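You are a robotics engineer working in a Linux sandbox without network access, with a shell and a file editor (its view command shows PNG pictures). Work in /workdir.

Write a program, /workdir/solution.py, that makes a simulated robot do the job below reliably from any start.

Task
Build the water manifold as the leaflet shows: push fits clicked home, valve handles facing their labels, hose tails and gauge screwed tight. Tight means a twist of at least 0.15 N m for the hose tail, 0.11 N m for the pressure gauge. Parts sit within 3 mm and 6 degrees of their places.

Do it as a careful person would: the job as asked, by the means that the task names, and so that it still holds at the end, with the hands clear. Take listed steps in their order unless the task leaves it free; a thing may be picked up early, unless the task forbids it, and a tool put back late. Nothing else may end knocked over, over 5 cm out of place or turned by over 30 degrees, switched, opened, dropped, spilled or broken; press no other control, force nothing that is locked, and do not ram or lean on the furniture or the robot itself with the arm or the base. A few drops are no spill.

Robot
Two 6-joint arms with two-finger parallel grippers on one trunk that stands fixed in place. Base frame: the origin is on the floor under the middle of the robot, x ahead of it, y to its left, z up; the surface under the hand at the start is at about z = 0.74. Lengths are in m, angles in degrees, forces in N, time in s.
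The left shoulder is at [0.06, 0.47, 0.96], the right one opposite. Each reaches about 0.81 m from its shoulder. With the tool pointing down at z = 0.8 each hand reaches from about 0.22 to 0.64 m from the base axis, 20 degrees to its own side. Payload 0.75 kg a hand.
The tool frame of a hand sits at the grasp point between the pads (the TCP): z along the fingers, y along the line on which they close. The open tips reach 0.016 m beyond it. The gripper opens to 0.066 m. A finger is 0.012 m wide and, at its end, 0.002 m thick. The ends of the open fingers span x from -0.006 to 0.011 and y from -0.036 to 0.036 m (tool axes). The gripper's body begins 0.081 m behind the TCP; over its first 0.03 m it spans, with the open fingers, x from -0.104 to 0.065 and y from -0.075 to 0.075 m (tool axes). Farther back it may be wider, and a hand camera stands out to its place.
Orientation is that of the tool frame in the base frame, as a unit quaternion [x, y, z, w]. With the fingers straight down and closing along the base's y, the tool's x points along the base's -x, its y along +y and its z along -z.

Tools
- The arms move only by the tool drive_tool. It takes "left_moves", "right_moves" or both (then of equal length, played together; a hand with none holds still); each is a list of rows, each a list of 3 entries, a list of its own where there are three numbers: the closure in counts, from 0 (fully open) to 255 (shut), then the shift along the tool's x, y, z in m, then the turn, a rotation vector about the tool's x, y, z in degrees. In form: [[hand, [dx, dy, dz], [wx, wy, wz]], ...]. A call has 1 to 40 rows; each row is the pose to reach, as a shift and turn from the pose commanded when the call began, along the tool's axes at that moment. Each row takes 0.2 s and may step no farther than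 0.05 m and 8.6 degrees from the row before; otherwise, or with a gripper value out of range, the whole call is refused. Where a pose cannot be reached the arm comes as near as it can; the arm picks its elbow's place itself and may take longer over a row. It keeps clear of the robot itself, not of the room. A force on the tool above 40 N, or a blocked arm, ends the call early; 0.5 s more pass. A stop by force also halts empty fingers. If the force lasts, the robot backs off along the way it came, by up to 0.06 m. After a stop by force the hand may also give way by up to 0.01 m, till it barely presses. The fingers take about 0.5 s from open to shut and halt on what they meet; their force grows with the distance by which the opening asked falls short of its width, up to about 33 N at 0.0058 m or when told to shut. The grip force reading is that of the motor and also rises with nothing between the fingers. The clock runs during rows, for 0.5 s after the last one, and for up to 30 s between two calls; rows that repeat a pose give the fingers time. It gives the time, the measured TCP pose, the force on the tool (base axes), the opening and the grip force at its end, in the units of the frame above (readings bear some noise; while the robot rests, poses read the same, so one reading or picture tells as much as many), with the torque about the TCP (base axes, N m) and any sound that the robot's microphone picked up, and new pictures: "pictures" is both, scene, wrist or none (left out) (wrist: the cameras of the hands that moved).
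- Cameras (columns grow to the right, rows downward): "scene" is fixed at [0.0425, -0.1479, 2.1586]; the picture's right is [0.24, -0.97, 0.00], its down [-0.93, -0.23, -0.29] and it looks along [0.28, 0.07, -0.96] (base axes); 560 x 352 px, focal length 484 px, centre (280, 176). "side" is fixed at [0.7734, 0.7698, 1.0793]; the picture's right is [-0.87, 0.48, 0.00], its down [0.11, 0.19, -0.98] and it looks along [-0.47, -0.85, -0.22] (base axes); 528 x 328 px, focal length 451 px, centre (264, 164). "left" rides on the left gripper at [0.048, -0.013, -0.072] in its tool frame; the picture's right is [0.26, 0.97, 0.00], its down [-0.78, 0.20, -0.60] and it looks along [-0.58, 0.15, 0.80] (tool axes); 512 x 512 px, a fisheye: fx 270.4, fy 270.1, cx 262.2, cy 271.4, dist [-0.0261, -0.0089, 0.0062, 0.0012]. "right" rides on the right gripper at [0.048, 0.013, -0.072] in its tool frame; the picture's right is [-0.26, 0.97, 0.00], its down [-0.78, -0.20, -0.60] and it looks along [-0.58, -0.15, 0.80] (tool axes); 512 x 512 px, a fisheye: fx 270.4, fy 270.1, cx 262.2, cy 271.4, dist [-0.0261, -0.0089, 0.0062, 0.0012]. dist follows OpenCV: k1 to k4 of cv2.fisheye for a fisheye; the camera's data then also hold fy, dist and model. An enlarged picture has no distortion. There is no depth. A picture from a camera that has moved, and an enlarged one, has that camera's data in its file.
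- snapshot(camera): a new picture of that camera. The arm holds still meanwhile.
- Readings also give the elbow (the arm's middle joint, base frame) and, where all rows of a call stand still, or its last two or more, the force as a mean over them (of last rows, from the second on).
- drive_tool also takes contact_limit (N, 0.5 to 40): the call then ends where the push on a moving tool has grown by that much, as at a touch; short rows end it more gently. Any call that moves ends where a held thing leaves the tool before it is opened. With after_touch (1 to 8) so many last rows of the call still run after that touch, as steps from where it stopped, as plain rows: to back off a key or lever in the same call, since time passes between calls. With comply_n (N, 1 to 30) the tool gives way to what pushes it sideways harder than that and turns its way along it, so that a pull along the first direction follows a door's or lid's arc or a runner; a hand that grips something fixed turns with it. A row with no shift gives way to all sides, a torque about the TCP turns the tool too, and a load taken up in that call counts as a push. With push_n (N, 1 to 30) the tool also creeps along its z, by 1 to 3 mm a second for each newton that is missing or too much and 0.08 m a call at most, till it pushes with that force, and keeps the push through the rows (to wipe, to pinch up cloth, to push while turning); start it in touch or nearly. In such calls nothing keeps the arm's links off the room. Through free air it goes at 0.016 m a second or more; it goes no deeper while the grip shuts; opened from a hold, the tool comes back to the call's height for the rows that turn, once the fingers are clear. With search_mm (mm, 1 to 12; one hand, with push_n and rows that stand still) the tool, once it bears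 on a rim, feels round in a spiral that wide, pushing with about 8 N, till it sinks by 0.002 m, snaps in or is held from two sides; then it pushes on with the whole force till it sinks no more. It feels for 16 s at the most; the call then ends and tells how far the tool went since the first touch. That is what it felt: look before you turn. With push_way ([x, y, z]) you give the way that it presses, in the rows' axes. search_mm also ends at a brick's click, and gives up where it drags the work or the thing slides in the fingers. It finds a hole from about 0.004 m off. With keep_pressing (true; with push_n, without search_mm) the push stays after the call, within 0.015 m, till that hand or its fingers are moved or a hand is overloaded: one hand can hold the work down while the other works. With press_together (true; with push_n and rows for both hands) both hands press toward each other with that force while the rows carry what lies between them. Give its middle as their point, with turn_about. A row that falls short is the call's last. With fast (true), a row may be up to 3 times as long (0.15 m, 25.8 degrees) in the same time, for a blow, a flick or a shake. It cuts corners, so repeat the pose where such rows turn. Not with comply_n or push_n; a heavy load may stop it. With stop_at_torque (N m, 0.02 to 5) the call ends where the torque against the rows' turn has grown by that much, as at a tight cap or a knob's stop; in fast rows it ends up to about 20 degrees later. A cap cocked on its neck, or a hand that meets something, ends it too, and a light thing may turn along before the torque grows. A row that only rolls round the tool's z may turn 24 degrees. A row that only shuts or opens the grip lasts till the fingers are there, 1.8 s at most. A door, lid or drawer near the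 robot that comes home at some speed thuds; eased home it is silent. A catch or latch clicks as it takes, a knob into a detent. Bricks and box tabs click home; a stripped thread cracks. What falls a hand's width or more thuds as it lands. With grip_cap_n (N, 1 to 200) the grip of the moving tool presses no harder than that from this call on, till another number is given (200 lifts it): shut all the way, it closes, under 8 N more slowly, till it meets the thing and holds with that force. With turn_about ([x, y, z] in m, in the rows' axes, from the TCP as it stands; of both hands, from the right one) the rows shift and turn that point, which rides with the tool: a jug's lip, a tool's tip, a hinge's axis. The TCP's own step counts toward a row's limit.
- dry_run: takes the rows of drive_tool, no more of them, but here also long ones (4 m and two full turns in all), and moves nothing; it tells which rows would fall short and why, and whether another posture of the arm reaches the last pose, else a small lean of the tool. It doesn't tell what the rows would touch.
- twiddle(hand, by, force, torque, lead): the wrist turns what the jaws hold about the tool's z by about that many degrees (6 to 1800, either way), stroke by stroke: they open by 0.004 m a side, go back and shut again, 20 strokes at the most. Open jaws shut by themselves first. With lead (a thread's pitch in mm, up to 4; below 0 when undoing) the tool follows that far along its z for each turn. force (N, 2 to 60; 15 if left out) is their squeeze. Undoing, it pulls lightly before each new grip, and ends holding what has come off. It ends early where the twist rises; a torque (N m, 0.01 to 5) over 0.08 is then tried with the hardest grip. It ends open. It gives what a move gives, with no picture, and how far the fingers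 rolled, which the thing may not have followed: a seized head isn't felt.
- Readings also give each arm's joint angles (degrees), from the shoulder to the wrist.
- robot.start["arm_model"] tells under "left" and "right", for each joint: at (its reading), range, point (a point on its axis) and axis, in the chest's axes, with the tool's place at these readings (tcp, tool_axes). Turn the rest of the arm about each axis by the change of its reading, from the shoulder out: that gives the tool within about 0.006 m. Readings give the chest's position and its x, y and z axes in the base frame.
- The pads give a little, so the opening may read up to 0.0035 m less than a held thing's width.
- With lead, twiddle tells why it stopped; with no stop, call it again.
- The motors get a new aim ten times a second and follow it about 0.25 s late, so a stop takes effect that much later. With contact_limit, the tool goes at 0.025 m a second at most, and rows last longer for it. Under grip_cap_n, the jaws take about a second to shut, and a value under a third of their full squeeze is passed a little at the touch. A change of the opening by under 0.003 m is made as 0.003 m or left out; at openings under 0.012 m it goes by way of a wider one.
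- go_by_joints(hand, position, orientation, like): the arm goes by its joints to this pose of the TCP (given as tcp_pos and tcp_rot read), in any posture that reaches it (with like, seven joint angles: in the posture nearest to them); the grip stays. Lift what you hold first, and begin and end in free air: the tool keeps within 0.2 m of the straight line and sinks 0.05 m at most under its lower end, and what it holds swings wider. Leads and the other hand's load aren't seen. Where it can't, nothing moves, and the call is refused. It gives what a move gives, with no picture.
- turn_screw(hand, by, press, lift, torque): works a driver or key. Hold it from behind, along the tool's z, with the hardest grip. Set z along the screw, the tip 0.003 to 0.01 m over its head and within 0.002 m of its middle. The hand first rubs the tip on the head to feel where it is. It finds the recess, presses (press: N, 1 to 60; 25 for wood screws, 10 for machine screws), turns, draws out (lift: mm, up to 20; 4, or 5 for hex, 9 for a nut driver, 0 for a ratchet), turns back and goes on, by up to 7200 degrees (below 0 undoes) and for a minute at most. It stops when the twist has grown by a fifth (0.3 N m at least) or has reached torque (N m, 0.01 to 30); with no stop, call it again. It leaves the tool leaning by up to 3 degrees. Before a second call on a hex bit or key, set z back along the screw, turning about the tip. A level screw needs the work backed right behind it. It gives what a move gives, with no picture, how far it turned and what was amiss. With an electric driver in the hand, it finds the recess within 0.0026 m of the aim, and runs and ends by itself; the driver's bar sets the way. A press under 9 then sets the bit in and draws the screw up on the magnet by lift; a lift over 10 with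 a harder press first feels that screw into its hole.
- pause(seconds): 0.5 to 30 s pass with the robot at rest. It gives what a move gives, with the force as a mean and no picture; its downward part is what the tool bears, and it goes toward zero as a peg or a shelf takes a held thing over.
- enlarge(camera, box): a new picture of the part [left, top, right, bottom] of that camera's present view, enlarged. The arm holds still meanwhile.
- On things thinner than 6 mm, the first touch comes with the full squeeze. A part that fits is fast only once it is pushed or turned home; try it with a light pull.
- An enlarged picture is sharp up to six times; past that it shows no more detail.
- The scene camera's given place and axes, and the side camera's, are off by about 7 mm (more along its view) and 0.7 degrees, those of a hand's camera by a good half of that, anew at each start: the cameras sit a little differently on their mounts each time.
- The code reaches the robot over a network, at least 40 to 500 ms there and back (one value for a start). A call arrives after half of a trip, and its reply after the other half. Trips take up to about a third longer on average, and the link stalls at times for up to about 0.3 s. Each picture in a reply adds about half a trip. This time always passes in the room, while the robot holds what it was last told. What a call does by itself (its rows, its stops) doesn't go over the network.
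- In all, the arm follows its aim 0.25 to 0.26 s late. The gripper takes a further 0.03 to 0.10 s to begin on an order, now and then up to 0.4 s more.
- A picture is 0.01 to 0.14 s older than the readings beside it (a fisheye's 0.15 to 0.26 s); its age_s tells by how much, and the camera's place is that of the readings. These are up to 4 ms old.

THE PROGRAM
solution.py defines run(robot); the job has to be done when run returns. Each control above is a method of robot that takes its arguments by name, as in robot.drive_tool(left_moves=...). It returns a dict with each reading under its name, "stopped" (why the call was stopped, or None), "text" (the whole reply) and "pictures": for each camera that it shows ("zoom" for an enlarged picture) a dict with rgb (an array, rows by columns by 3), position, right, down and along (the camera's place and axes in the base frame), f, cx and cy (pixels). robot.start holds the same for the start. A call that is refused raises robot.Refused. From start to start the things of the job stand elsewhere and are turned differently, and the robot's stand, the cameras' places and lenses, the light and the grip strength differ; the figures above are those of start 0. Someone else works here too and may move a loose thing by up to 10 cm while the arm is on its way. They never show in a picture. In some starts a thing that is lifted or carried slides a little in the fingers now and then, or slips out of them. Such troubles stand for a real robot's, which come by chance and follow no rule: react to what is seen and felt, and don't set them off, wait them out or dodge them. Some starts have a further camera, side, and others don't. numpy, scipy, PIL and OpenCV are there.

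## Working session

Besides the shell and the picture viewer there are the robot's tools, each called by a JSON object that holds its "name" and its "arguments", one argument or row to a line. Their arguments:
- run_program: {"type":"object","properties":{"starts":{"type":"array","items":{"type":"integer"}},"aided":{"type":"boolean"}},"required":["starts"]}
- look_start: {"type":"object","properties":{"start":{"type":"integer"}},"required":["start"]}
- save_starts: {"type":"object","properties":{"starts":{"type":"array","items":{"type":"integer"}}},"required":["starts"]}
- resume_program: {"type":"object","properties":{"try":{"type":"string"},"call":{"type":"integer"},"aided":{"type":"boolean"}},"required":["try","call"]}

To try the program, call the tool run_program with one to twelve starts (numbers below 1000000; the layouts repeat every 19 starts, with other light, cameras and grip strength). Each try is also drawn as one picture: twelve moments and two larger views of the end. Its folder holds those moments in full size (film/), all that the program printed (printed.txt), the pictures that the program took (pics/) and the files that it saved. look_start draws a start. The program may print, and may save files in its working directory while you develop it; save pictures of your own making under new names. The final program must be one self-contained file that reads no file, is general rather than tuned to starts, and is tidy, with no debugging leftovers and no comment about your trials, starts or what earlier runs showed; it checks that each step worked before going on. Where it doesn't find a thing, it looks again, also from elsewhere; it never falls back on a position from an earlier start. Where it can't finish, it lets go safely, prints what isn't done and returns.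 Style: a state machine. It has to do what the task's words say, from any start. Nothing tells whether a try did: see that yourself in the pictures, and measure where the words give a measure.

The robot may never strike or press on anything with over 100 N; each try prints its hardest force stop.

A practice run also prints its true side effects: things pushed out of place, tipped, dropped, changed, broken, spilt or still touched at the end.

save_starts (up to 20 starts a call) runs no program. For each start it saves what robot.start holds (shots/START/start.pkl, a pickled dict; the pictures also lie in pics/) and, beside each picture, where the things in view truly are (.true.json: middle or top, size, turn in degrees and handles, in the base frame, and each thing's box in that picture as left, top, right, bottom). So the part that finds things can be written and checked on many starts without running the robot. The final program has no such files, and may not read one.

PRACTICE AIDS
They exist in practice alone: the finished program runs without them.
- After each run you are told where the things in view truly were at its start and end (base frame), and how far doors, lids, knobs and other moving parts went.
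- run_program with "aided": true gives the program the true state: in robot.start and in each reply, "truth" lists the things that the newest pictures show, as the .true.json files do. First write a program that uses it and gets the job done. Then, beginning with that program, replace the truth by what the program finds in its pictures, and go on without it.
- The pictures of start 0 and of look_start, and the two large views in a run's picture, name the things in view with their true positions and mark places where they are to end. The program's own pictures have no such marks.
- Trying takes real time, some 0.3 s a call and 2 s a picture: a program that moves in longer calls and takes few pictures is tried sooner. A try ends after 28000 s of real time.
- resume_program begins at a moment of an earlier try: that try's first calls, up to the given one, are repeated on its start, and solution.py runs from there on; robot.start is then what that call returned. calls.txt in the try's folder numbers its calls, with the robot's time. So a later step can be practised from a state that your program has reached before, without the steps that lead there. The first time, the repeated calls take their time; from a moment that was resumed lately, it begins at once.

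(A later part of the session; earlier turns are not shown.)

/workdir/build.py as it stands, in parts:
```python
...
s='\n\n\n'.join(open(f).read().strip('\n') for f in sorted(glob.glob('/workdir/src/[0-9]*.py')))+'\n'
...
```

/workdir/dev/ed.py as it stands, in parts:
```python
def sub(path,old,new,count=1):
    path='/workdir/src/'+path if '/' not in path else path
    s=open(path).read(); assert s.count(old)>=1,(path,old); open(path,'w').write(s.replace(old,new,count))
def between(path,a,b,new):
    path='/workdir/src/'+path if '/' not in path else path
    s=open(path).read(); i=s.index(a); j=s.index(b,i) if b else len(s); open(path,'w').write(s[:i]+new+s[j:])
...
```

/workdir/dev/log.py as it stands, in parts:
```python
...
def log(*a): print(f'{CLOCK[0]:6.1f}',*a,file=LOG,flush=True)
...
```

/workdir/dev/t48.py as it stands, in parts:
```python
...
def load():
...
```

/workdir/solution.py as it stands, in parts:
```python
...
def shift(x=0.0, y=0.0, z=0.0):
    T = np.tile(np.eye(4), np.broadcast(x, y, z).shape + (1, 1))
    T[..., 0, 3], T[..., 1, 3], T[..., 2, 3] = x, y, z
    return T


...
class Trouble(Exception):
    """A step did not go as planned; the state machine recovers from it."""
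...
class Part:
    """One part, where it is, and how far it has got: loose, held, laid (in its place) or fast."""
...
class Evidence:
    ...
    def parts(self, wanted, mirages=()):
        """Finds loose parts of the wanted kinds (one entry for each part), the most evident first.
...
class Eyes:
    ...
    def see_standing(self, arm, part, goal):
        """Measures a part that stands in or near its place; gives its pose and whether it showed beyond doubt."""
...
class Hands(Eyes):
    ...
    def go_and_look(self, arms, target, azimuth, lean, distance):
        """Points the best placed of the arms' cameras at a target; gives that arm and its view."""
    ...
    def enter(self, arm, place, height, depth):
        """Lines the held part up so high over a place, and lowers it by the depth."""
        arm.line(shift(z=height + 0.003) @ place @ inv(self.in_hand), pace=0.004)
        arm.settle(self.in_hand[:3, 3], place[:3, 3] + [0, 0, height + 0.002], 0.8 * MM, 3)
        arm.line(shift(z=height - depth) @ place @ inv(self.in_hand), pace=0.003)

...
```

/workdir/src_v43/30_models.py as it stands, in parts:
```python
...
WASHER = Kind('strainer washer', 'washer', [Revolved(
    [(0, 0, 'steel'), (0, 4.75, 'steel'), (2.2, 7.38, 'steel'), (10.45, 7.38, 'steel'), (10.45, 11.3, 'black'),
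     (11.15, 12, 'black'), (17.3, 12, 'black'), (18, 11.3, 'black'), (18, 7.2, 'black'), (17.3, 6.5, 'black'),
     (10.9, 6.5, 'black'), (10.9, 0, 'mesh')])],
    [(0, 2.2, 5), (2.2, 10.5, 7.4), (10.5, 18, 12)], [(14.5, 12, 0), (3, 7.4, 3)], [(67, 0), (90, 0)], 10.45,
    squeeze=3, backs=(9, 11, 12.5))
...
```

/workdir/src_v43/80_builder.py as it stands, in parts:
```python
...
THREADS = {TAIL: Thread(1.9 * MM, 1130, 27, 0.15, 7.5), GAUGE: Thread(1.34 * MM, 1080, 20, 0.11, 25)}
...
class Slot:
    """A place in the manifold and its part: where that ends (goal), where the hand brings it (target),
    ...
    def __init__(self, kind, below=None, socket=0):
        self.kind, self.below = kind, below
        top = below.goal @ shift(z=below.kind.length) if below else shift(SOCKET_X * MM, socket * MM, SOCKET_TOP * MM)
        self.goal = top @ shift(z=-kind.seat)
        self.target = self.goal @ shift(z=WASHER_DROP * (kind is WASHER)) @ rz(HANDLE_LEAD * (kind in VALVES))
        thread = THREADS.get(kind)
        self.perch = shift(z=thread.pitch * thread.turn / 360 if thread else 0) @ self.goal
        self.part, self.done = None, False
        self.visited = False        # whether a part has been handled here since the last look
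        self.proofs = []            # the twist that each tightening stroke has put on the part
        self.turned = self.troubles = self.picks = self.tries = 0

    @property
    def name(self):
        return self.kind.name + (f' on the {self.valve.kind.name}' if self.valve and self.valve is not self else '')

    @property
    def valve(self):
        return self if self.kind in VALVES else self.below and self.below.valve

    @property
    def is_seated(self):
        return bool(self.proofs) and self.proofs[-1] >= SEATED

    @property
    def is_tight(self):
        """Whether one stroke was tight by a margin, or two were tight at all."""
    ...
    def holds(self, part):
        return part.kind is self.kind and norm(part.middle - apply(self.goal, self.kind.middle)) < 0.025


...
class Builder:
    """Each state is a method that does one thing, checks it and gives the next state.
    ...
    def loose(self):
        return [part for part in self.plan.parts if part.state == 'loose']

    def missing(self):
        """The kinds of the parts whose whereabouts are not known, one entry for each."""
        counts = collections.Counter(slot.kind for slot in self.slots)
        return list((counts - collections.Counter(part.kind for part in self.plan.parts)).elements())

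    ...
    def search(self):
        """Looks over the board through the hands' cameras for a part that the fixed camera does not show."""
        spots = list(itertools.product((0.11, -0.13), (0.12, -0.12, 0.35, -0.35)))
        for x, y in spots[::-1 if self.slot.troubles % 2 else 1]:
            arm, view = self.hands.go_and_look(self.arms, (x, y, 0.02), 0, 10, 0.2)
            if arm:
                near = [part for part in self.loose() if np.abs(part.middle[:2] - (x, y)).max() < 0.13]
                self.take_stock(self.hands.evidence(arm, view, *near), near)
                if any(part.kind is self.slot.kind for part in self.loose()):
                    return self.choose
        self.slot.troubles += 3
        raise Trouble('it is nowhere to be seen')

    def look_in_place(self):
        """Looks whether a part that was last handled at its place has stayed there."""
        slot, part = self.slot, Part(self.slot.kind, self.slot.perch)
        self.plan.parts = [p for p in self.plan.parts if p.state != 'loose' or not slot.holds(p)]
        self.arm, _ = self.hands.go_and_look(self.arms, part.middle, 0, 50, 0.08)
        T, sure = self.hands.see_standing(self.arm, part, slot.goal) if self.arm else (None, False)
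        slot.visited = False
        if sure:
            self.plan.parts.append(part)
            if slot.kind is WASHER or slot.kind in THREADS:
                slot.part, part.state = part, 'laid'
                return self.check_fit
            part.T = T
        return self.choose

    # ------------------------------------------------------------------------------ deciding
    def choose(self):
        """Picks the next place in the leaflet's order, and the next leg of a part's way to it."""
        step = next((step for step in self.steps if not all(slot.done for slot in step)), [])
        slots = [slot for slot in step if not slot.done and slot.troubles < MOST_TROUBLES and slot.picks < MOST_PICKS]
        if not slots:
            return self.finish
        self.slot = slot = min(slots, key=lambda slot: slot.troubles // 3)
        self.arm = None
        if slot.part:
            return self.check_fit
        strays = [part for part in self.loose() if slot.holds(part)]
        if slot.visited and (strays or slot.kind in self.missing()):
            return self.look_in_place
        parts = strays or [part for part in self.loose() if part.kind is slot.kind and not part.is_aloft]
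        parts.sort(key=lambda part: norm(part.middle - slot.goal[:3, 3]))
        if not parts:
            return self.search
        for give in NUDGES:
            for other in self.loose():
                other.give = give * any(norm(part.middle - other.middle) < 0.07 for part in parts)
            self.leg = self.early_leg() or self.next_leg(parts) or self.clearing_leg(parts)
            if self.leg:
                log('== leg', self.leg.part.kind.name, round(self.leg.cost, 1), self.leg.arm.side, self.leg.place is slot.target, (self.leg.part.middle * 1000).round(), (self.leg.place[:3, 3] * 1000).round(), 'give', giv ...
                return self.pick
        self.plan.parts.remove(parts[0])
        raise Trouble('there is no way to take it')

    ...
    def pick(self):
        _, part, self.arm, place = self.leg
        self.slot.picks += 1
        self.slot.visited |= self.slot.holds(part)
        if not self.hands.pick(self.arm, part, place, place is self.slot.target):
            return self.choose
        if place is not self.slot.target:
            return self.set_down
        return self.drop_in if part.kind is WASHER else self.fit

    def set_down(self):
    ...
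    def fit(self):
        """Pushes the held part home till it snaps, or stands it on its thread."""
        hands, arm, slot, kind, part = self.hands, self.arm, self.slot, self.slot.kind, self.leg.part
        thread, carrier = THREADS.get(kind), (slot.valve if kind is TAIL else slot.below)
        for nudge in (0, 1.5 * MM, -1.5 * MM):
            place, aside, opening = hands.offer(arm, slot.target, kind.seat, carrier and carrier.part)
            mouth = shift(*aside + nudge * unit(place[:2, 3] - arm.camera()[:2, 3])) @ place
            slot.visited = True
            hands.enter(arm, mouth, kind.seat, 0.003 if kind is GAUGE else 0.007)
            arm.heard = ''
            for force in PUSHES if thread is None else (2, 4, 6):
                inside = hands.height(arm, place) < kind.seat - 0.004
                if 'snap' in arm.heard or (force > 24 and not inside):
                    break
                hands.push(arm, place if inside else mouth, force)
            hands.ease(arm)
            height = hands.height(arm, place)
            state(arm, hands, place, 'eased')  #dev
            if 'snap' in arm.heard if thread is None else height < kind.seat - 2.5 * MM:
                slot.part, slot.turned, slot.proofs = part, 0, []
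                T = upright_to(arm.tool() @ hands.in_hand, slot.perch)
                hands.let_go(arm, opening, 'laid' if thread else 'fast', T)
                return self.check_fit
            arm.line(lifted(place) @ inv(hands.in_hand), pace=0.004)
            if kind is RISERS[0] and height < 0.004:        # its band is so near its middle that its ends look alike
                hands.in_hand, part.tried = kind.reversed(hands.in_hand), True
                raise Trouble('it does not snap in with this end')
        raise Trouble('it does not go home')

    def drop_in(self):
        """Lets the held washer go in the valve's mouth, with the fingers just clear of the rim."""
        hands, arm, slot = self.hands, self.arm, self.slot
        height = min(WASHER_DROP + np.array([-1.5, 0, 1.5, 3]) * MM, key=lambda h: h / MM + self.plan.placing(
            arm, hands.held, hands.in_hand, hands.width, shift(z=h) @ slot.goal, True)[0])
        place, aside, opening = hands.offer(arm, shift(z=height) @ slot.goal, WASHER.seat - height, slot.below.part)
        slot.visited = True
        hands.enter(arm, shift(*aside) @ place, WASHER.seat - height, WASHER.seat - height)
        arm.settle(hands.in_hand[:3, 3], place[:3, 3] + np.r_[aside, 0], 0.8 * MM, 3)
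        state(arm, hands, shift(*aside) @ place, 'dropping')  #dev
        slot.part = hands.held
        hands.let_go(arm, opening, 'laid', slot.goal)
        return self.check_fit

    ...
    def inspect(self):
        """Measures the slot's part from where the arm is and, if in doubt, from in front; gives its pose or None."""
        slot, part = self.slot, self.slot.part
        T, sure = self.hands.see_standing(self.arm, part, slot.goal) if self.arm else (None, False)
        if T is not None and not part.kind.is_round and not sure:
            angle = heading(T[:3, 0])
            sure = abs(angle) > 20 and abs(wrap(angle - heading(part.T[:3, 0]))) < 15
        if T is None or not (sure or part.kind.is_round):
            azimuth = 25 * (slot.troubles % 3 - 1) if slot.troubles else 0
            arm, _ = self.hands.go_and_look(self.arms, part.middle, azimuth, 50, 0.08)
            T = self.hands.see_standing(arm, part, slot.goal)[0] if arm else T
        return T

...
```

```bash
cd /workdir && cat > /tmp/e4.py <<'E'
from ed import *
between(B,"""    def look_in_place(self):""","""    # ------------------------------------------------------------------------------ deciding""",'''    def look_in_place(self):
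        """Looks whether a part that was lost at its place, or on its way there, has come to rest in it."""
        slot, part = self.slot, Part(self.slot.kind, self.slot.perch)
        self.plan.parts = [p for p in self.plan.parts if p.state != 'loose' or not slot.holds(p)] + [part]
        self.arm, _ = self.hands.go_and_look(self.arms, part.middle, slot.azimuth, 50, 0.08)
        T, sure = self.hands.see_standing(self.arm, part, slot.goal) if self.arm else (None, False)
        slot.visited = False
        if not sure:
            self.plan.parts.remove(part)
            return self.choose
        others = [p for p in self.plan.parts if p.kind is slot.kind and p is not part]
        if len(others) >= slot.kind.count:      # from afar it has passed for one that lies behind the manifold
            self.plan.parts.remove([p for p in others if p.state == 'loose'][-1])
        if slot.kind is WASHER or slot.kind in THREADS:
            slot.part, part.state = part, 'laid'
            return self.check_fit
        part.T = T
        return self.choose

''')
sub(B,"""        self.slot.troubles += 3
        raise Trouble('it is nowhere to be seen')""","""        self.slot.troubles += 3
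        self.slot.visited = True
        raise Trouble('it is nowhere to be seen')""")
sub(B,"""        self.visited = False        # whether a part has been handled here since the last look
""","""        self.visited = False        # whether a part may have got here since the last look
""")
sub(B,"""    @property
    def is_seated(self):""","""    @property
    def azimuth(self):
        \"\"\"The side to look at it from, which changes with each trouble.\"\"\"
        return (0, -25, 25)[self.troubles % 3]

    @property
    def is_seated(self):""")
sub(B,"""            azimuth = 25 * (slot.troubles % 3 - 1) if slot.troubles else 0
            arm, _ = self.hands.go_and_look(self.arms, part.middle, azimuth, 50, 0.08)""","""            arm, _ = self.hands.go_and_look(self.arms, part.middle, slot.azimuth, 50, 0.08)""")
sub(B,"""        strays = [part for part in self.loose() if slot.holds(part)]
        if slot.visited and (strays or slot.kind in self.missing()):
            return self.look_in_place
""","""        if slot.visited:
            return self.look_in_place
        strays = [part for part in self.loose() if slot.holds(part)]
""")
sub(B,"""            return self.set_down
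        return self.drop_in""","""            return self.set_down
        self.slot.visited = True
        return self.drop_in""")
sub(B,"""            slot.visited = True
            hands.enter(arm, mouth""","""            hands.enter(arm, mouth""")
sub(B,"""        slot.visited = True
        hands.enter(arm, shift(*aside)""","""        hands.enter(arm, shift(*aside)""")
E
PYTHONPATH=dev python /tmp/e4.py && grep -n "count" src/30_models.py && cat > dev/empty.py <<'E'
# every place is looked at while it is still empty, from each of the three sides
_look=Builder.look_in_place
def look_in_place(b):
    slot=b.slot
    if not hasattr(slot,'probed'):
        slot.probed=True; keep=list(b.plan.parts)
        for k in (0,1,2):
            part=Part(slot.kind,slot.perch); b.plan.parts=keep+[part]
            arm,_=b.hands.go_and_look(b.arms,part.middle,(0,-25,25)[k],50,0.08)
            T,sure=b.hands.see_standing(arm,part,slot.goal) if arm else (None,False)
            log('EMPTY',slot.name,k,arm and arm.side,T is not None,sure)
        b.plan.parts=keep; slot.visited=False
        return b.choose
    return _look(b)
Builder.look_in_place=look_in_place
_init=Slot.__init__
def init(s,*a,**k): _init(s,*a,**k); s.visited=True
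Slot.__init__=init
E
python build.py dev/log.py dev/empty.py && python -m py_compile solution.py && diff src_v43/80_builder.py src/80_builder.py | grep -c '^[<>]'; grep -h "standing strainer" runs/0[3-4]*/log.txt | awk '{print $5,$6}' | sort | uniq -c | sort -k2 | head -30
```

```text
93:        self.count = 3 if family in ('washer', 'tail') else 1
105:        """A small count against the ways in which a part seldom rests."""
40
      2 [0.53] False
      1 [0.66] True
      1 [0.67] True
      2 [0.68] True
      2 [0.72] True
      1 [0.73] True
      5 [0.74] True
      3 [0.75] True
      6 [0.76] True
      2 [0.77] True
      4 [0.78] True
      4 [0.79] True
      1 [0.7] True
      3 [0.81] True
      7 [0.82] True
      4 [0.83] True
      4 [0.84] True
      2 [0.86] True
      2 [0.87] True
      1 [0.88] True
      5 [0.8] True
      1 [0.91] True
      1 [0.94] True
      1 [0.96] True
      2 [0.9] True
```

{"name": "run_program", "arguments": {
  "starts": [8026,8020,8024,8028]
}}

```text
start 8026: the program ran to its end; ended at 1752 s after 1149 calls; force stops 0; side effects: none; picture: runs/044_start8026/film.png
truly, at the start (base frame, m): strainer washer middle [0.572, -0.154, 0.761], turned -112.0 degrees; strainer washer middle [0.29, -0.2, 0.761], turned 153.0 degrees; strainer washer middle [0.271, -0.12, 0.75], turned -146.0 degrees; short riser pipe middle [0.605, 0.258, 0.764], turned -32.0 degrees; red valve middle [0.328, 0.19, 0.768], turned 10.0 degrees; hose tail middle [0.288, 0.06, 0.767], turned -101.0 degrees; medium riser pipe middle [0.577, 0.093, 0.765], turned -47.0 degrees; blue valve middle [0.318, 0.319, 0.768], turned -22.0 degrees; hose tail middle [0.29, -0.038, 0.767], turned 169.0 degrees; long riser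 pipe middle [0.632, 0.176, 0.76], turned -149.0 degrees; yellow valve middle [0.473, 0.422, 0.761], turned 102.0 degrees; hose tail middle [0.358, -0.288, 0.767], turned 44.0 degrees; gauge adaptor middle [0.358, -0.193, 0.769], turned 105.0 degrees; pressure gauge middle [0.573, -0.305, 0.77], turned 109.0 degrees; manifold pipe middle [0.465, 0.01, 0.786], turned -90.0 degrees; manifold work board middle [0.445, 0.01, 0.752], turned -90.0 degrees
truly, at the end (base frame, m): strainer washer middle [0.478, 0.052, 0.918], turned -151.0 degrees; strainer washer middle [0.477, 0.138, 0.901], turned 34.0 degrees; strainer washer middle [0.476, -0.033, 0.936], turned 36.0 degrees; short riser pipe middle [0.477, 0.138, 0.829], turned 82.0 degrees; red valve middle [0.468, 0.137, 0.87], turned -90.0 degrees; hose tail middle [0.477, 0.052, 0.934], turned 152.0 degrees; medium riser pipe middle [0.477, 0.053, 0.838], turned -148.0 degrees; blue valve middle [0.469, 0.053, 0.888], turned -90.0 degrees; hose tail middle [0.477, -0.032, 0.952], turned 29.0 degrees; long riser pipe middle [0.477, -0.032, 0.847], turned -48.0 degrees; yellow valve middle [0.469, -0.033, 0.905], turned -89.0 degrees; hose tail middle [0.477, 0.137, 0.917], turned 40.0 degrees; gauge adaptor middle [0.477, -0.117, 0.824], turned -114.0 degrees; pressure gauge middle [0.476, -0.117, 0.856], turned 135.0 degrees
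hose tail on the yellow valve: tight, with a twist of about 0.18 N m
hose tail on the blue valve: tight, with a twist of about 0.24 N m
hose tail on the red valve: tight, with a twist of about 0.30 N m
pressure gauge: tight, with a twist of about 0.23 N m
The manifold is built.

start 8020: the program ran to its end; ended at 1955 s after 1243 calls; force stops 1, the hardest at 52 N; side effects: none; picture: runs/044_start8020/film.png
truly, at the start (base frame, m): strainer washer middle [0.593, -0.269, 0.761], turned 94.0 degrees; strainer washer middle [0.418, -0.4, 0.761], turned 114.0 degrees; strainer washer middle [0.354, -0.437, 0.761], turned 116.0 degrees; short riser pipe middle [0.564, 0.342, 0.764], turned 43.0 degrees; red valve middle [0.48, 0.325, 0.768], turned 5.0 degrees; hose tail middle [0.291, -0.122, 0.767], turned 136.0 degrees; medium riser pipe middle [0.477, 0.177, 0.788], turned 72.0 degrees; blue valve middle [0.357, 0.311, 0.768], turned 154.0 degrees; hose tail middle [0.383, -0.172, 0.767], turned -39.0 degrees; long riser pipe middle [0.361, -0.038, 0.765], turned 177.0 degrees; yellow valve middle [0.315, 0.223, 0.768], turned 5.0 degrees; hose tail middle [0.357, -0.223, 0.767], turned 119.0 degrees; gauge adaptor middle [0.392, -0.326, 0.774], turned -15.0 degrees; pressure gauge middle [0.649, -0.301, 0.758], turned -126.0 degrees; manifold pipe middle [0.465, -0.04, 0.786], turned -90.0 degrees; manifold work board middle [0.445, -0.04, 0.752], turned -90.0 degrees
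truly, at the end (base frame, m): strainer washer middle [0.476, 0.089, 0.901], turned 153.0 degrees; strainer washer middle [0.477, -0.082, 0.936], turned 36.0 degrees; short riser pipe middle [0.477, 0.088, 0.829], turned 165.0 degrees; red valve middle [0.469, 0.088, 0.87], turned -91.0 degrees; hose tail middle [0.477, 0.003, 0.934], turned 63.0 degrees; medium riser pipe middle [0.477, 0.003, 0.838], turned 137.0 degrees; blue valve middle [0.469, 0.003, 0.887], turned -90.0 degrees; hose tail middle [0.477, -0.083, 0.952], turned 44.0 degrees; long riser pipe middle [0.477, -0.082, 0.847], turned 151.0 degrees; yellow valve middle [0.469, -0.083, 0.906], turned -90.0 degrees; hose tail middle [0.477, 0.088, 0.917], turned 132.0 degrees; gauge adaptor middle [0.476, -0.167, 0.824], turned -43.0 degrees; pressure gauge middle [0.476, -0.167, 0.857], turned -94.0 degrees
red riser: the red riser is not seen in the hand
red valve: the left arm was stopped in row 6 (left hand): the held thing left the tool; the commanded pose is now the measured one
yellow valve: the right arm was stopped in row 5 (right hand): the held thing left the tool; the commanded pose is now the measured one
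hose tail on the yellow valve: tight, with a twist of about 0.21 N m
hose tail on the blue valve: tight, with a twist of about 0.19 N m
hose tail on the red valve: tight, with a twist of about 0.19 N m
pressure gauge: tight, with a twist of about 0.26 N m
The manifold is built.

start 8024: the program ran to its end; ended at 2051 s after 1023 calls; force stops 0; side effects: none; picture: runs/044_start8024/film.png
truly, at the start (base frame, m): strainer washer middle [0.446, -0.309, 0.749], turned -172.0 degrees; strainer washer middle [0.42, -0.007, 0.761], turned 112.0 degrees; strainer washer middle [0.403, -0.052, 0.761], turned -9.0 degrees; short riser pipe middle [0.45, 0.492, 0.764], turned 27.0 degrees; red valve middle [0.546, 0.508, 0.768], turned 16.0 degrees; hose tail middle [0.412, 0.313, 0.767], turned -101.0 degrees; medium riser pipe middle [0.57, 0.424, 0.765], turned -98.0 degrees; blue valve middle [0.367, 0.261, 0.768], turned 117.0 degrees; hose tail middle [0.352, 0.347, 0.767], turned -130.0 degrees; long riser pipe middle [0.634, 0.492, 0.764], turned -176.0 degrees; yellow valve middle [0.623, 0.296, 0.768], turned 48.0 degrees; hose tail middle [0.357, 0.021, 0.767], turned 121.0 degrees; gauge adaptor middle [0.607, -0.063, 0.769], turned 138.0 degrees; pressure gauge middle [0.589, -0.198, 0.77], turned 37.0 degrees; manifold pipe middle [0.515, 0.11, 0.786], turned -90.0 degrees; manifold work board middle [0.495, 0.11, 0.752], turned -90.0 degrees
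truly, at the end (base frame, m): strainer washer middle [0.527, 0.067, 0.936], turned -15.0 degrees; strainer washer middle [0.526, 0.237, 0.901], turned 107.0 degrees; strainer washer middle [0.527, 0.152, 0.918], turned 2.0 degrees; short riser pipe middle [0.527, 0.237, 0.829], turned 90.0 degrees; red valve middle [0.519, 0.237, 0.87], turned -90.0 degrees; hose tail middle [0.527, 0.152, 0.934], turned 119.0 degrees; medium riser pipe middle [0.527, 0.152, 0.838], turned 166.0 degrees; blue valve middle [0.518, 0.152, 0.887], turned -90.0 degrees; hose tail middle [0.527, 0.237, 0.917], turned 69.0 degrees; long riser pipe middle [0.527, 0.067, 0.847], turned 166.0 degrees; yellow valve middle [0.518, 0.067, 0.905], turned -90.0 degrees; hose tail middle [0.527, 0.067, 0.952], turned -172.0 degrees; gauge adaptor middle [0.526, -0.018, 0.824], turned -176.0 degrees; pressure gauge middle [0.525, -0.018, 0.857], turned -28.0 degrees
hose tail on the yellow valve: tight, with a twist of about 0.19 N m
hose tail on the blue valve: tight, with a twist of about 0.22 N m
hose tail on the red valve: tight, with a twist of about 0.28 N m
pressure gauge: tight, with a twist of about 0.25 N m
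The manifold is built.

start 8028: the program ran to its end; ended at 1987 s after 1133 calls; force stops 0; side effects: none; picture: runs/044_start8028/film.png
truly, at the start (base frame, m): strainer washer middle [0.431, -0.152, 0.761], turned -169.0 degrees; strainer washer middle [0.402, -0.203, 0.761], turned -43.0 degrees; strainer washer middle [0.41, -0.293, 0.761], turned -140.0 degrees; short riser pipe middle [0.425, 0.191, 0.765], turned 81.0 degrees; red valve middle [0.391, 0.479, 0.765], turned 83.0 degrees; hose tail middle [0.305, 0.106, 0.755], turned 172.0 degrees; medium riser pipe middle [0.507, 0.558, 0.753], turned 75.0 degrees; blue valve middle [0.345, 0.352, 0.768], turned 56.0 degrees; hose tail middle [0.326, -0.081, 0.761], turned -149.0 degrees; long riser pipe middle [0.384, 0.248, 0.765], turned 69.0 degrees; yellow valve middle [0.616, 0.175, 0.768], turned -76.0 degrees; hose tail middle [0.368, 0.193, 0.767], turned 36.0 degrees; gauge adaptor middle [0.46, -0.26, 0.774], turned -90.0 degrees; pressure gauge middle [0.503, -0.334, 0.77], turned 0.0 degrees; manifold pipe middle [0.515, 0.06, 0.786], turned -90.0 degrees; manifold work board middle [0.495, 0.06, 0.752], turned -90.0 degrees
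truly, at the end (base frame, m): strainer washer middle [0.527, 0.188, 0.901], turned -174.0 degrees; strainer washer middle [0.525, 0.018, 0.936], turned 0.0 degrees; strainer washer middle [0.526, 0.103, 0.918], turned 152.0 degrees; short riser pipe middle [0.526, 0.188, 0.829], turned -173.0 degrees; red valve middle [0.518, 0.187, 0.87], turned -90.0 degrees; hose tail middle [0.526, 0.187, 0.917], turned 55.0 degrees; medium riser pipe middle [0.526, 0.103, 0.838], turned -91.0 degrees; blue valve middle [0.518, 0.102, 0.887], turned -90.0 degrees; hose tail middle [0.526, 0.017, 0.952], turned 156.0 degrees; long riser pipe middle [0.526, 0.018, 0.847], turned 136.0 degrees; yellow valve middle [0.518, 0.017, 0.906], turned -89.0 degrees; hose tail middle [0.526, 0.102, 0.934], turned 89.0 degrees; gauge adaptor middle [0.526, -0.068, 0.824], turned 104.0 degrees; pressure gauge middle [0.525, -0.068, 0.857], turned -115.0 degrees
hose tail on the yellow valve: tight, with a twist of about 0.19 N m
hose tail on the blue valve: tight, with a twist of about 0.18 N m
hose tail on the red valve: tight, with a twist of about 0.23 N m
pressure gauge: tight, with a twist of about 0.23 N m
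The manifold is built.
```

```bash
cd /workdir; grep -h EMPTY runs/044*/log.txt | awk '{print $(NF-1),$NF}' | sort | uniq -c; grep EMPTY runs/044*/log.txt | grep "True" | cut -c1-150; echo; grep -h -B1 "EMPTY" runs/044*/log.txt | grep standing | sed 's/.*standing //' | awk -F'[][]' '{k=$1; if($2>m[k]) m[k]=$2} END{for(k in m) print k,m[k]}'; grep -n "STOP\|TROUBLE\|== leg\|look_in_place" runs/044_start8020/log.txt | cut -c1-200
```

```text
    168 False False

red riser  0.16
yellow riser  0.16
red valve  0.28
blue riser  0.25
yellow valve  0.27
hose tail  0.35
blue valve  0.21
pressure gauge  0.31
gauge adaptor  0.19
32:  38.1 ## look_in_place red riser
49:  50.6 == leg red riser 2.8 left True [ 99. 381.  24.] [ 12. 128.  62.] give 0.0
64:  84.2 TROUBLE the red riser is not seen in the hand
72: 111.0 ## look_in_place red riser
78: 118.7 == leg red riser 2.6 left True [100. 381.  26.] [ 12. 128.  62.] give 0.0
106: 153.2 ## look_in_place blue riser
123: 165.8 == leg blue riser 1.2 left True [ 14. 218.  48.] [12. 42. 62.] give 0.0
150: 202.8 ## look_in_place yellow riser
167: 221.6 == leg yellow riser 2.7 right True [-105.    2.   25.] [ 12. -42.  62.] give 0.0
194: 254.7 ## look_in_place gauge adaptor
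211: 265.7 == leg gauge adaptor 2.4 right True [ -73. -286.   34.] [  12. -128.   62.] give 0.0
238: 299.3 ## look_in_place red valve
255: 313.0 == leg red valve 6.8 left True [  7. 364.  31.] [ 12. 128.  99.] give 0.0
261: 333.1 STOP stopped in row 6 (left hand): the held thing left the tool; the commanded pose is now the measured one
262: 333.1 TROUBLE the left arm was stopped in row 6 (left hand): the held thing left the tool; the commanded pose is now the measured one
266: 339.2 STOP stopped in row 1 (left hand): the force on the tool passed its limit at 52 N (the readings are from after the stop); the commanded pose is now the measured one
275: 343.2 == leg red valve 6.8 left True [ 27. 355.  31.] [ 12. 128.  99.] give 0.0
350: 411.7 ## look_in_place blue valve
376: 426.8 == leg blue valve 7.3 left True [-101.  347.   31.] [ 12.  42. 116.] give 0.0
474: 513.0 ## look_in_place yellow valve
500: 533.0 == leg yellow valve 5.4 right True [-158.  262.   31.] [ 12. -42. 134.] give 0.0
519: 550.7 STOP stopped in row 5 (right hand): the held thing left the tool; the commanded pose is now the measured one
521: 550.7 TROUBLE the right arm was stopped in row 5 (right hand): the held thing left the tool; the commanded pose is now the measured one
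530: 554.4 ## look_in_place yellow valve
538: 565.5 == leg yellow valve 8.8 left True [-81. 209.  33.] [ 12. -42. 134.] give 0.0
658: 677.8 ## look_in_place strainer washer on the red valve
682: 692.0 == leg strainer washer 4.9 right True [ 128. -229.   21.] [ 12. 128. 158.] give 0.0
728: 728.8 ## look_in_place strainer washer on the blue valve
753: 745.8 == leg strainer washer 3.8 right True [ -47. -360.   21.] [ 12.  42. 175.] give 0.0
799: 782.4 ## look_in_place strainer washer on the yellow valve
824: 799.4 == leg strainer washer 3.7 right True [-111. -397.   21.] [ 12. -42. 193.] give 0.0
866: 831.9 ## look_in_place hose tail on the yellow valve
891: 848.0 == leg hose tail 4.5 right True [ -83. -133.   27.] [ 12. -42. 188.] give 0.0
1173:1145.5 ## look_in_place hose tail on the blue valve
1199:1162.5 == leg hose tail 2.3 left True [-174.  -82.   27.] [ 12.  42. 170.] give 0.0
1480:1436.2 ## look_in_place hose tail on the red valve
1504:1448.0 == leg hose tail 2.4 right True [-109. -183.   27.] [ 12. 128. 153.] give 0.0
1779:1721.7 ## look_in_place pressure gauge
1804:1736.0 == leg pressure gauge 1.6 right True [ 184. -260.   18.] [  12. -128.   98.] give 0.0
```

```bash
cd /workdir && sed -n '255,276p;753,798p' runs/044_start8020/log.txt | grep -v "look " | cut -c1-210; grep -n "33[0-9]\.\|34[0-3]\." runs/044_start8020/calls.txt | head -20; cat src/40_arm.py | sed -n 95,249p
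```

```text
 313.0 == leg red valve 6.8 left True [  7. 364.  31.] [ 12. 128.  99.] give 0.0
 313.0 ## pick red valve
 324.4 locate red valve [(1.39, 0.84), (0.53, 0.52)] 0.55 [0.4 0.1 0.2] [ 0.1 -2.1 -0.3]
 329.8    reach miss [ 0.1 -1.   0.2] lean 23.0 [ 28.  27. 115. -38.  27. -28.]
 331.6 pick red valve left width 0.039 0.0367 33.5
 333.1 STOP stopped in row 6 (left hand): the held thing left the tool; the commanded pose is now the measured one
 333.1 TROUBLE the left arm was stopped in row 6 (left hand): the held thing left the tool; the commanded pose is now the measured one
 333.1 ## recover red valve
 333.1     path 1 top 0.09 0.1
 338.3 set down [-12.3   3.7 -21.9] [-8.7  3.7 36.6]
 339.2 STOP stopped in row 1 (left hand): the force on the tool passed its limit at 52 N (the readings are from after the stop); the commanded pose is now the measured one
 339.2   TEXT stops so far: 1, the hardest at 52 N
 341.0   TEXT stops so far: 1, the hardest at 52 N
 341.0 ## survey red valve
 343.2   TEXT stops so far: 1, the hardest at 52 N
 343.2 board [ 0.46 -0.05] [0.2 0.1 0. ] [ 0.  0. -0.]
 343.2   found red valve 1552 0.83 0.71 [ 27. 355.  31.]
 343.2 survey 14 missing []
 343.2 ## choose red valve
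 343.2 == leg red valve 6.8 left True [ 27. 355.  31.] [ 12. 128.  99.] give 0.0
 343.2 ## pick red valve
 745.8 == leg strainer washer 3.8 right True [ -47. -360.   21.] [ 12.  42. 175.] give 0.0
 745.8 ## pick strainer washer on the blue valve
 748.3   TEXT stops so far: 1, the hardest at 52 N
 751.2   TEXT stops so far: 1, the hardest at 52 N
 752.2   TEXT stops so far: 1, the hardest at 52 N
 752.2 locate strainer washer [(1.1, 0.55)] 0.55 [-0.7 -0.1  0.6] [ 1.5 -0.1 -0. ]
 752.2   again [(1.11, 0.55), (0.53, 0.2)] 0.55 [-0.8 -0.2  0.7] [ 1.5 -0.2 -0. ]
 754.6   TEXT stops so far: 1, the hardest at 52 N
 756.7   TEXT stops so far: 1, the hardest at 52 N
 756.7    reach miss [-0.4  0.4 -0.2] lean 31.0 [  -6.   27.  119.   43.   47. -130.]
 759.1   TEXT stops so far: 1, the hardest at 52 N
 759.1 pick strainer washer right width 0.024 0.0178 4.0
 760.8   TEXT stops so far: 1, the hardest at 52 N
 760.8 held strainer washer 0.65 244 [-0.3  0.4 -1.4] [ 0.1  0.6 -0.5]
 760.8 held strainer washer 0.65 244 [-0.3  0.4 -1.5] [ 0.1  0.7 -0.6]
 760.8 ## drop_in strainer washer on the blue valve
 760.8     path 2 top 0.26 0.1
 765.7   TEXT stops so far: 1, the hardest at 52 N
 768.8   TEXT stops so far: 1, the hardest at 52 N
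 770.3   TEXT stops so far: 1, the hardest at 52 N
 770.3 held strainer washer 0.76 221 [ 0.3  0.1 -0.7] [ 0.3  0.9 -0.3]
 770.3     shift 0.83 1581 [-0.5  0.4  0.6]
 770.3     carrier 0.8 [ 0.  -0.1]
 772.3   TEXT stops so far: 1, the hardest at 52 N
 773.1   TEXT stops so far: 1, the hardest at 52 N
 774.0   TEXT stops so far: 1, the hardest at 52 N
 774.8   TEXT stops so far: 1, the hardest at 52 N
 774.8     offered [-1.5 -0.3  4.8] [-0.1 -0.  -0.1] F [ 1.7  2.2 -2.5] T [-0.05  0.02 -0.03]
 775.9   TEXT stops so far: 1, the hardest at 52 N
 775.9     lowered [0.2 2.3 4.2] [ 0.6 -0.4 -0.1] F [-1.8 -0.7  2.4] T [-0.16  0.04 -0.03]
 776.7   TEXT stops so far: 1, the hardest at 52 N
 777.6   TEXT stops so far: 1, the hardest at 52 N
 778.5   TEXT stops so far: 1, the hardest at 52 N
 778.5     dropping [-0.7  0.8  0.9] [ 0.4 -0.1  0.1] F [ 4.1  6.  -0.1] T [ 0.09 -0.15  0.03]
 780.6   TEXT stops so far: 1, the hardest at 52 N
 782.4   TEXT stops so far: 1, the hardest at 52 N
 782.4 ## check_fit strainer washer on the blue valve
 782.4     shift 0.88 1490 [-0.2  0.7  0.2]
 782.4   rings [(0.77, 0.35, 0.98), (0.36, 0.21, 0.85), (0.43, 0.21, 0.84), (0.58, 0.34, 0.97), (0.16, 0.16, 0.8), (0.57, 0.34, 0.96)]
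 782.4   standing strainer washer [0.77] True 0 [ 0.2 -0.7  0.7] [0.2 0.1 0.1] 4.97
 782.4 ## choose strainer washer on the blue valve
 782.4 CHECKPOINT 9 call 542
231:231 331.6 s drive_tool
232:232 333.1 s drive_tool
233:233 334.1 s drive_tool
234:234 336.6 s drive_tool
235:235 337.4 s drive_tool
236:236 338.3 s drive_tool
237:237 339.2 s drive_tool
238:238 341.0 s drive_tool
239:239 343.2 s go_by_joints
240:240 343.4 s snapshot
241:241 343.7 s enlarge
242:242 343.9 s enlarge
855:855 1332.3 s drive_tool
856:856 1333.2 s drive_tool
857:857 1334.4 s drive_tool
858:858 1338.7 s drive_tool
859:859 1339.9 s drive_tool
860:860 1343.8 s drive_tool
        self.torque = back @ reply[side + '_ft_torque']
        self.reply = reply
        self.heard += ' '.join(re.findall('^heard:.*', reply['text'], re.MULTILINE))
        return reply

    def tool(self, q=None):
        """The tool's true pose on the board."""
        return inv(self.board) @ forward(self.side, (self.q if q is None else q) + self.offsets)

    def camera(self):
        return self.tool() @ inv(self.mount)

    def joints(self, T, flipped=None):
        """The joint readings at which the tool truly has the poses T."""
        return inverse(self.side, self.board @ T, self.q[4] < 0 if flipped is None else flipped) - self.offsets

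    def sight(self):
        """How the board would seem to move with each error of the calibration."""
        J = jacobian(self.side, self.q + self.offsets, np.zeros(3))
        return np.hstack([-adjoint(inv(self.board)) @ J, np.eye(6)])

    def slack(self):
        """What the calibration cannot explain, as a motion of the board."""
        return spread(0.5, 0.25, self.tool() @ shift(z=-0.1))

    def board_doubt(self):
        H = self.sight()
        return H @ self.cov @ H.T + self.slack()

    def calibrate(self, fit):
        """Learns from a fit of the board in this arm's camera."""
        H = self.sight()
        gain = self.cov @ H.T @ np.linalg.inv(self.board_doubt() + fit.cov)
        step = gain @ untwist(self.camera() @ fit.T)
        self.offsets = self.offsets + deg(step[:6])
        self.board = self.board @ twist(step[6:])
        self.cov = self.cov - gain @ H @ self.cov
        self.cov[6:, 6:] += spread([0.25, 0.25, 0], [0, 0, 0.04])      # the board is loose

    def lead(self, q, way, wrench=None):
        """How far the command must run ahead of joints that move that way, with that wrench on the work."""
        torque = gravity_torques(self.side, q)
        if wrench is not None:
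            R = self.board[:3, :3]
            torque = torque - jacobian(self.side, q).T @ np.r_[R @ wrench[:3], R @ wrench[3:]]
        friction = np.array([0.1, 0.2, 0.33, 0.24, 0.22, 0.24]) + [0, 0.075, 0, 0, 0, 0] * np.abs(torque)
        return self.bias + [0, -0.15, 0, 0, -0.07, 0] - COMPLIANCE * torque + way * friction

    def go(self, q, splits=3):
        """Goes by the joints, in free air; where the robot finds no such way, in shorter legs."""
        way = np.clip(self.way + (q - self.q) / 0.05, -1, 1)
        command = q + self.lead(q, way) - self.bias / 2
        aim = forward(self.side, command)
        try:
            self.take(self.robot.go_by_joints(
                hand=self.side, position=aim[:3, 3].tolist(), like=np.insert(command, 2, 0).tolist(),
                orientation=Rotation.from_matrix(aim[:3, :3]).as_quat().tolist()))
            self.command, self.way, self.bias = command, way, self.bias / 2
        except self.robot.Refused as refusal:
            log('REFUSED', splits, self.side, self.q.round(), q.round(), refusal)  #dev
            if splits:
                stops = self.q + np.outer((0.5, 0.35, 0.65), q - self.q)
                self.go(max(stops, key=lambda stop: min(abs(stop[4]), LEAST_PITCH)), splits - 1)
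                self.go(q, splits - 1)
            elif q[4] * self.q[4] > 0:
                self.follow([q])
        self.check_arrival(q)

    def glide(self, q):
        """Goes the same way gently, in rows; these cannot pass a straight wrist."""
        n = int(np.ceil((np.abs(q - self.q) / [3, 3, 3, 6, 6, 6]).max()))
        path = np.linspace(self.q, q, n + 1)[1:]
        straight = np.flatnonzero(np.abs(path[:-1, 4]) < LEAST_PITCH)
        if len(straight):
            self.follow(path[:straight[0]])
            self.go(path[straight[-1] + 1])
            path = path[straight[-1] + 2:]
        self.follow(path)
        self.check_arrival(q)

    def check_arrival(self, q):
        if self.reply['stopped'] or np.abs(self.q - q).max() > 5:
            self.at_rest()
            raise Trouble(f'the {self.side} arm did not get where it was sent')

    def send(self, commands, **options):
        """Plays joint commands as rows of drive_tool, with more rows between those too far apart."""
        steps = []
        for before, command in zip([self.command] + list(commands), commands):
            poses = forward(self.side, np.linspace(before, command, 9))
            d = np.array([untwist(T) for T in inv(poses[:-1]) @ poses[1:]]) * 8
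            n = 1 + int(max(norm(d[:, :3], axis=1).max() / 0.04, deg(norm(d[:, 3:], axis=1)).max() / 7.5))
            steps += list(np.linspace(before, command, n + 1)[1:])
        pictures = options.pop('pictures', 'none')
        while steps:
            moves = [untwist(T) for T in inv(forward(self.side, self.command)) @ forward(self.side, steps[:MOST_ROWS])]
            moves = list(itertools.takewhile(lambda d: norm(d[3:]) < rad(150), moves))
            rows = [[self.closure, d[:3].tolist(), deg(d[3:]).tolist()] for d in moves]
            try:
                self.take(self.robot.drive_tool(**{self.side + '_moves': rows}, **options, grip_cap_n=self.squeeze,
                                                pictures=pictures if len(rows) == len(steps) else 'none'))
            except self.robot.Refused as refusal:
                raise Trouble(f'the {self.side} arm refused a move: {refusal}')
            self.command, steps = steps[len(rows) - 1], steps[len(rows):]
            if self.reply['stopped']:
                self.at_rest()
                break
        return self.reply

    def follow(self, path, hold=0, wrench=None, joints=6, **options):
        """Follows joint angles, one row each; only so many joints from the shoulder get a new command.

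        With a wrench it works against something, and a stop is no trouble."""
        if not len(path):
            return
        if not np.isfinite(path).all():
            raise Trouble(f'the {self.side} arm cannot reach there')
        commands, before, start = [], self.q, self.q
        for q in path:
            self.way = np.clip(self.way + (q - before) / 0.04, -1, 1)
            commands.append(np.where(np.arange(6) < joints, q + self.lead(q, self.way, wrench), self.command))
            before = q
        stopped = self.send(commands + commands[-1:] * hold, **options)['stopped']
        if wrench is None:
            if stopped:
                raise Trouble(f'the {self.side} arm was {stopped}')
            asked = (np.abs(self.way) > 0.9) & (np.abs(path[-1] - start) > 0.04) & (np.arange(6) < joints)
            gain = np.array([0.6, 0.6, 0.6, 0.15, 0.5, 0.15])
            self.bias += asked * gain * np.clip(path[-1] - self.q, -0.4, 0.4)

    def line(self, goal, pace=0.02, **options):
        """Moves the tool straight to a pose, by the pace in each row."""
        start = self.tool()
        d = untwist(inv(start) @ goal)
        n = int(max(1, np.ceil(norm(d[:3]) / pace), np.ceil(deg(norm(d[3:])) / 5)))
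        self.follow(self.joints(np.array([start @ twist(d * k / n) for k in range(1, n + 1)])), **options)

    def settle(self, point, goal, within=0.6 * MM, tries=4):
        """Brings a point of the hand (tool frame) to the goal, with the large joints alone."""
        for _ in range(tries):
            here = apply(self.tool(), point)
            if norm((goal - here) * [1, 1, 0.6]) < within:
                break
            J = jacobian(self.side, self.q + self.offsets, apply(self.board, here))[:3, :3]
            step = deg(np.linalg.solve(J, self.board[:3, :3] @ (goal - here)))
            self.follow([self.q + np.r_[step, 0, 0, 0]], joints=3)
        return goal - apply(self.tool(), point)

    def grip(self, opening, squeeze=None, hold=0, **options):
        """Moves the fingers only."""
        self.closure = int(np.clip(255 * (1 - opening / WIDEST), 0, 255))
        self.squeeze = squeeze or self.squeeze
        return self.send([self.command] * (1 + hold), **options)
```

```bash
cd /workdir && python - <<'E'
import pickle,numpy as np,glob,re
np.set_printoptions(suppress=True,precision=1,linewidth=200)
C=pickle.load(open('runs/044_start8020/calls.pkl','rb'))
for c in C:
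    if 330<c[0]<342: print(c[0],c[1],c[4],c[6])
print('openings right after a slip')
for f in sorted(glob.glob('runs/0[2-4]*/log.txt')):
    ts=[float(l.split()[0]) for l in open(f) if 'STOP' in l and 'left the tool' in l]
    if ts:
        try: C=pickle.load(open(f.replace('log.txt','calls.pkl'),'rb'))
        except Exception: continue
        print(f[5:19],[[c[6] for c in C if abs(c[0]-t)<0.06] for t in ts])
E
echo; grep -h "STOP" runs/0[2-4]*/log.txt | grep -v "left the tool" | sed 's/^ *[0-9.]* //; s/row [0-9]*/row N/; s/[0-9.]* N/X N/g' | cut -c1-110 | sort | uniq -c | sort -rn | head; grep -h "reach miss" runs/0[2-4]*/log.txt | wc -l; grep -h " set down \[" runs/0[2-4]*/log.txt | sed 's/.*set down//' | tr -d '[]' | awk '{printf "%s/%s ", $3,$6}' | fold -w 200; sed -n 75,95p src/40_arm.py; grep -n "1[12][6-9][0-9]\.[0-9] s enl" runs/044_start8020/calls.txt | head
```

```text
331.6 left [-1.4  0.9  0.3] 0.0367
333.1 left [ 0.1  0.3 -2.5] 0.0267
334.1 left [-2.1  0.6  1. ] 0.0
336.6 left [-13.2   5.8  33.8] 0.0
337.4 left [-11.7   4.4  34.3] 0.0
338.3 left [-8.7  3.7 36.6] 0.0
339.2 left [-7.2  4.2 38.2] 0.0351
341.0 left [ 3.6 -2.  -2.1] 0.0473
openings right after a slip
020_start21/lo [[array([-0.6, -1. , -1. ,  1. ,  1. , -1. ])]]
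024_start8/log [[0.0], [0.0], [0.0]]
028_start17/lo [[0.0]]
028_start3/log [[0.0]]
028_start4/log [[0.0]]
028_start9/log [[0.005]]
038_start6004/ [[0.0]]
038_start6010/ [[0.0]]
038_start6014/ [[0.0]]
038_start6022/ [[0.006]]
042_start7019/ [[0.0], [0.0]]
044_start8020/ [[0.0267], [0.0]]

     14 STOP stopped in rowX N (left hand): the torque grew by the amount asked; the commanded pose is now the measure
      2 STOP stopped in rowX N (left hand): the force on the tool passed its limit at X N (the readings are from after
1338
-1.3/4. -1.1/2.7 -0.1/-3.1 -0.1/-2.8 -1.6/10. -0.5/7.2 0.2/3.6 -2.2/4. -0.8/4.3 -0.8/5.6 -0.9/0.7 0.7/3.2 -0./0.2 0./6.7 -1.4/2.7 -0.2/3.2 -0.8/1.7 -0.6/-1.5 0.3/5.2 -1.4/-1.6 -0.7/7. 0.3/1.9 -0.7/0.9
 -0.1/2.4 -1.1/11.2 -4.9/10.4 -0.7/15.2 -1.1/3.6 -0.8/4.4 -0.8/4. -1.2/3.4 0./2. 0.2/-2. 0.2/1.6 -3.3/8.1 -0.6/4.8 -0.6/6.6 -0.7/3.7 -0.2/4.4 -0.4/5. -1.2/1.8 -1.1/5.1 -0.2/1.6 -1.3/9.7 0.1/-2.7 -0.7/
3. -1.9/3.7 -0.4/4.4 0.3/-0.8 -1.8/7.5 0.3/0.3 0./-3.2 0.4/2.6 0.1/4. -1.2/5.3 -0.5/3.4 -0.7/-0.6 -5./7.4 -21.9/36.6         self.at_rest()

    def at_rest(self):
        """Takes the motors' command to be what holds the arm where it is, as it is after any stop."""
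        self.way = np.zeros(6)
        self.command = self.q + self.lead(self.q, self.way)

    def take(self, reply):
        """Notes the readings of a reply. The tool's pose reads finer than the joints, so both are used."""
        side = self.side
        q = np.delete(np.array(reply[side + '_joint angles'], float), 2)
        T = forward(side, q)
        turned = Rotation.from_quat(reply[side + '_tcp_rot']) * Rotation.from_matrix(T[:3, :3].T)
        weight = 1 / np.array([1e-4] * 3 + [6e-4] * 3)
        A = jacobian(side, q) * weight[:, None]
        miss = np.r_[reply[side + '_tcp_pos'] - T[:3, 3], turned.as_rotvec()] * weight
        self.q = q + deg(np.linalg.solve(A.T @ A + np.eye(6) / rad(0.035) ** 2, A.T @ miss))
        self.opening = reply[side + '_opening']
        back = self.board[:3, :3].T
        self.force = back @ reply.get(side + '_mean force', reply[side + '_ft_force'])
        self.torque = back @ reply[side + '_ft_torque']
768:768 1163.0 s enlarge
773:773 1171.5 s enlarge
778:778 1178.6 s enlarge
782:782 1186.6 s enlarge
783:783 1186.9 s enlarge
795:795 1199.3 s enlarge
```

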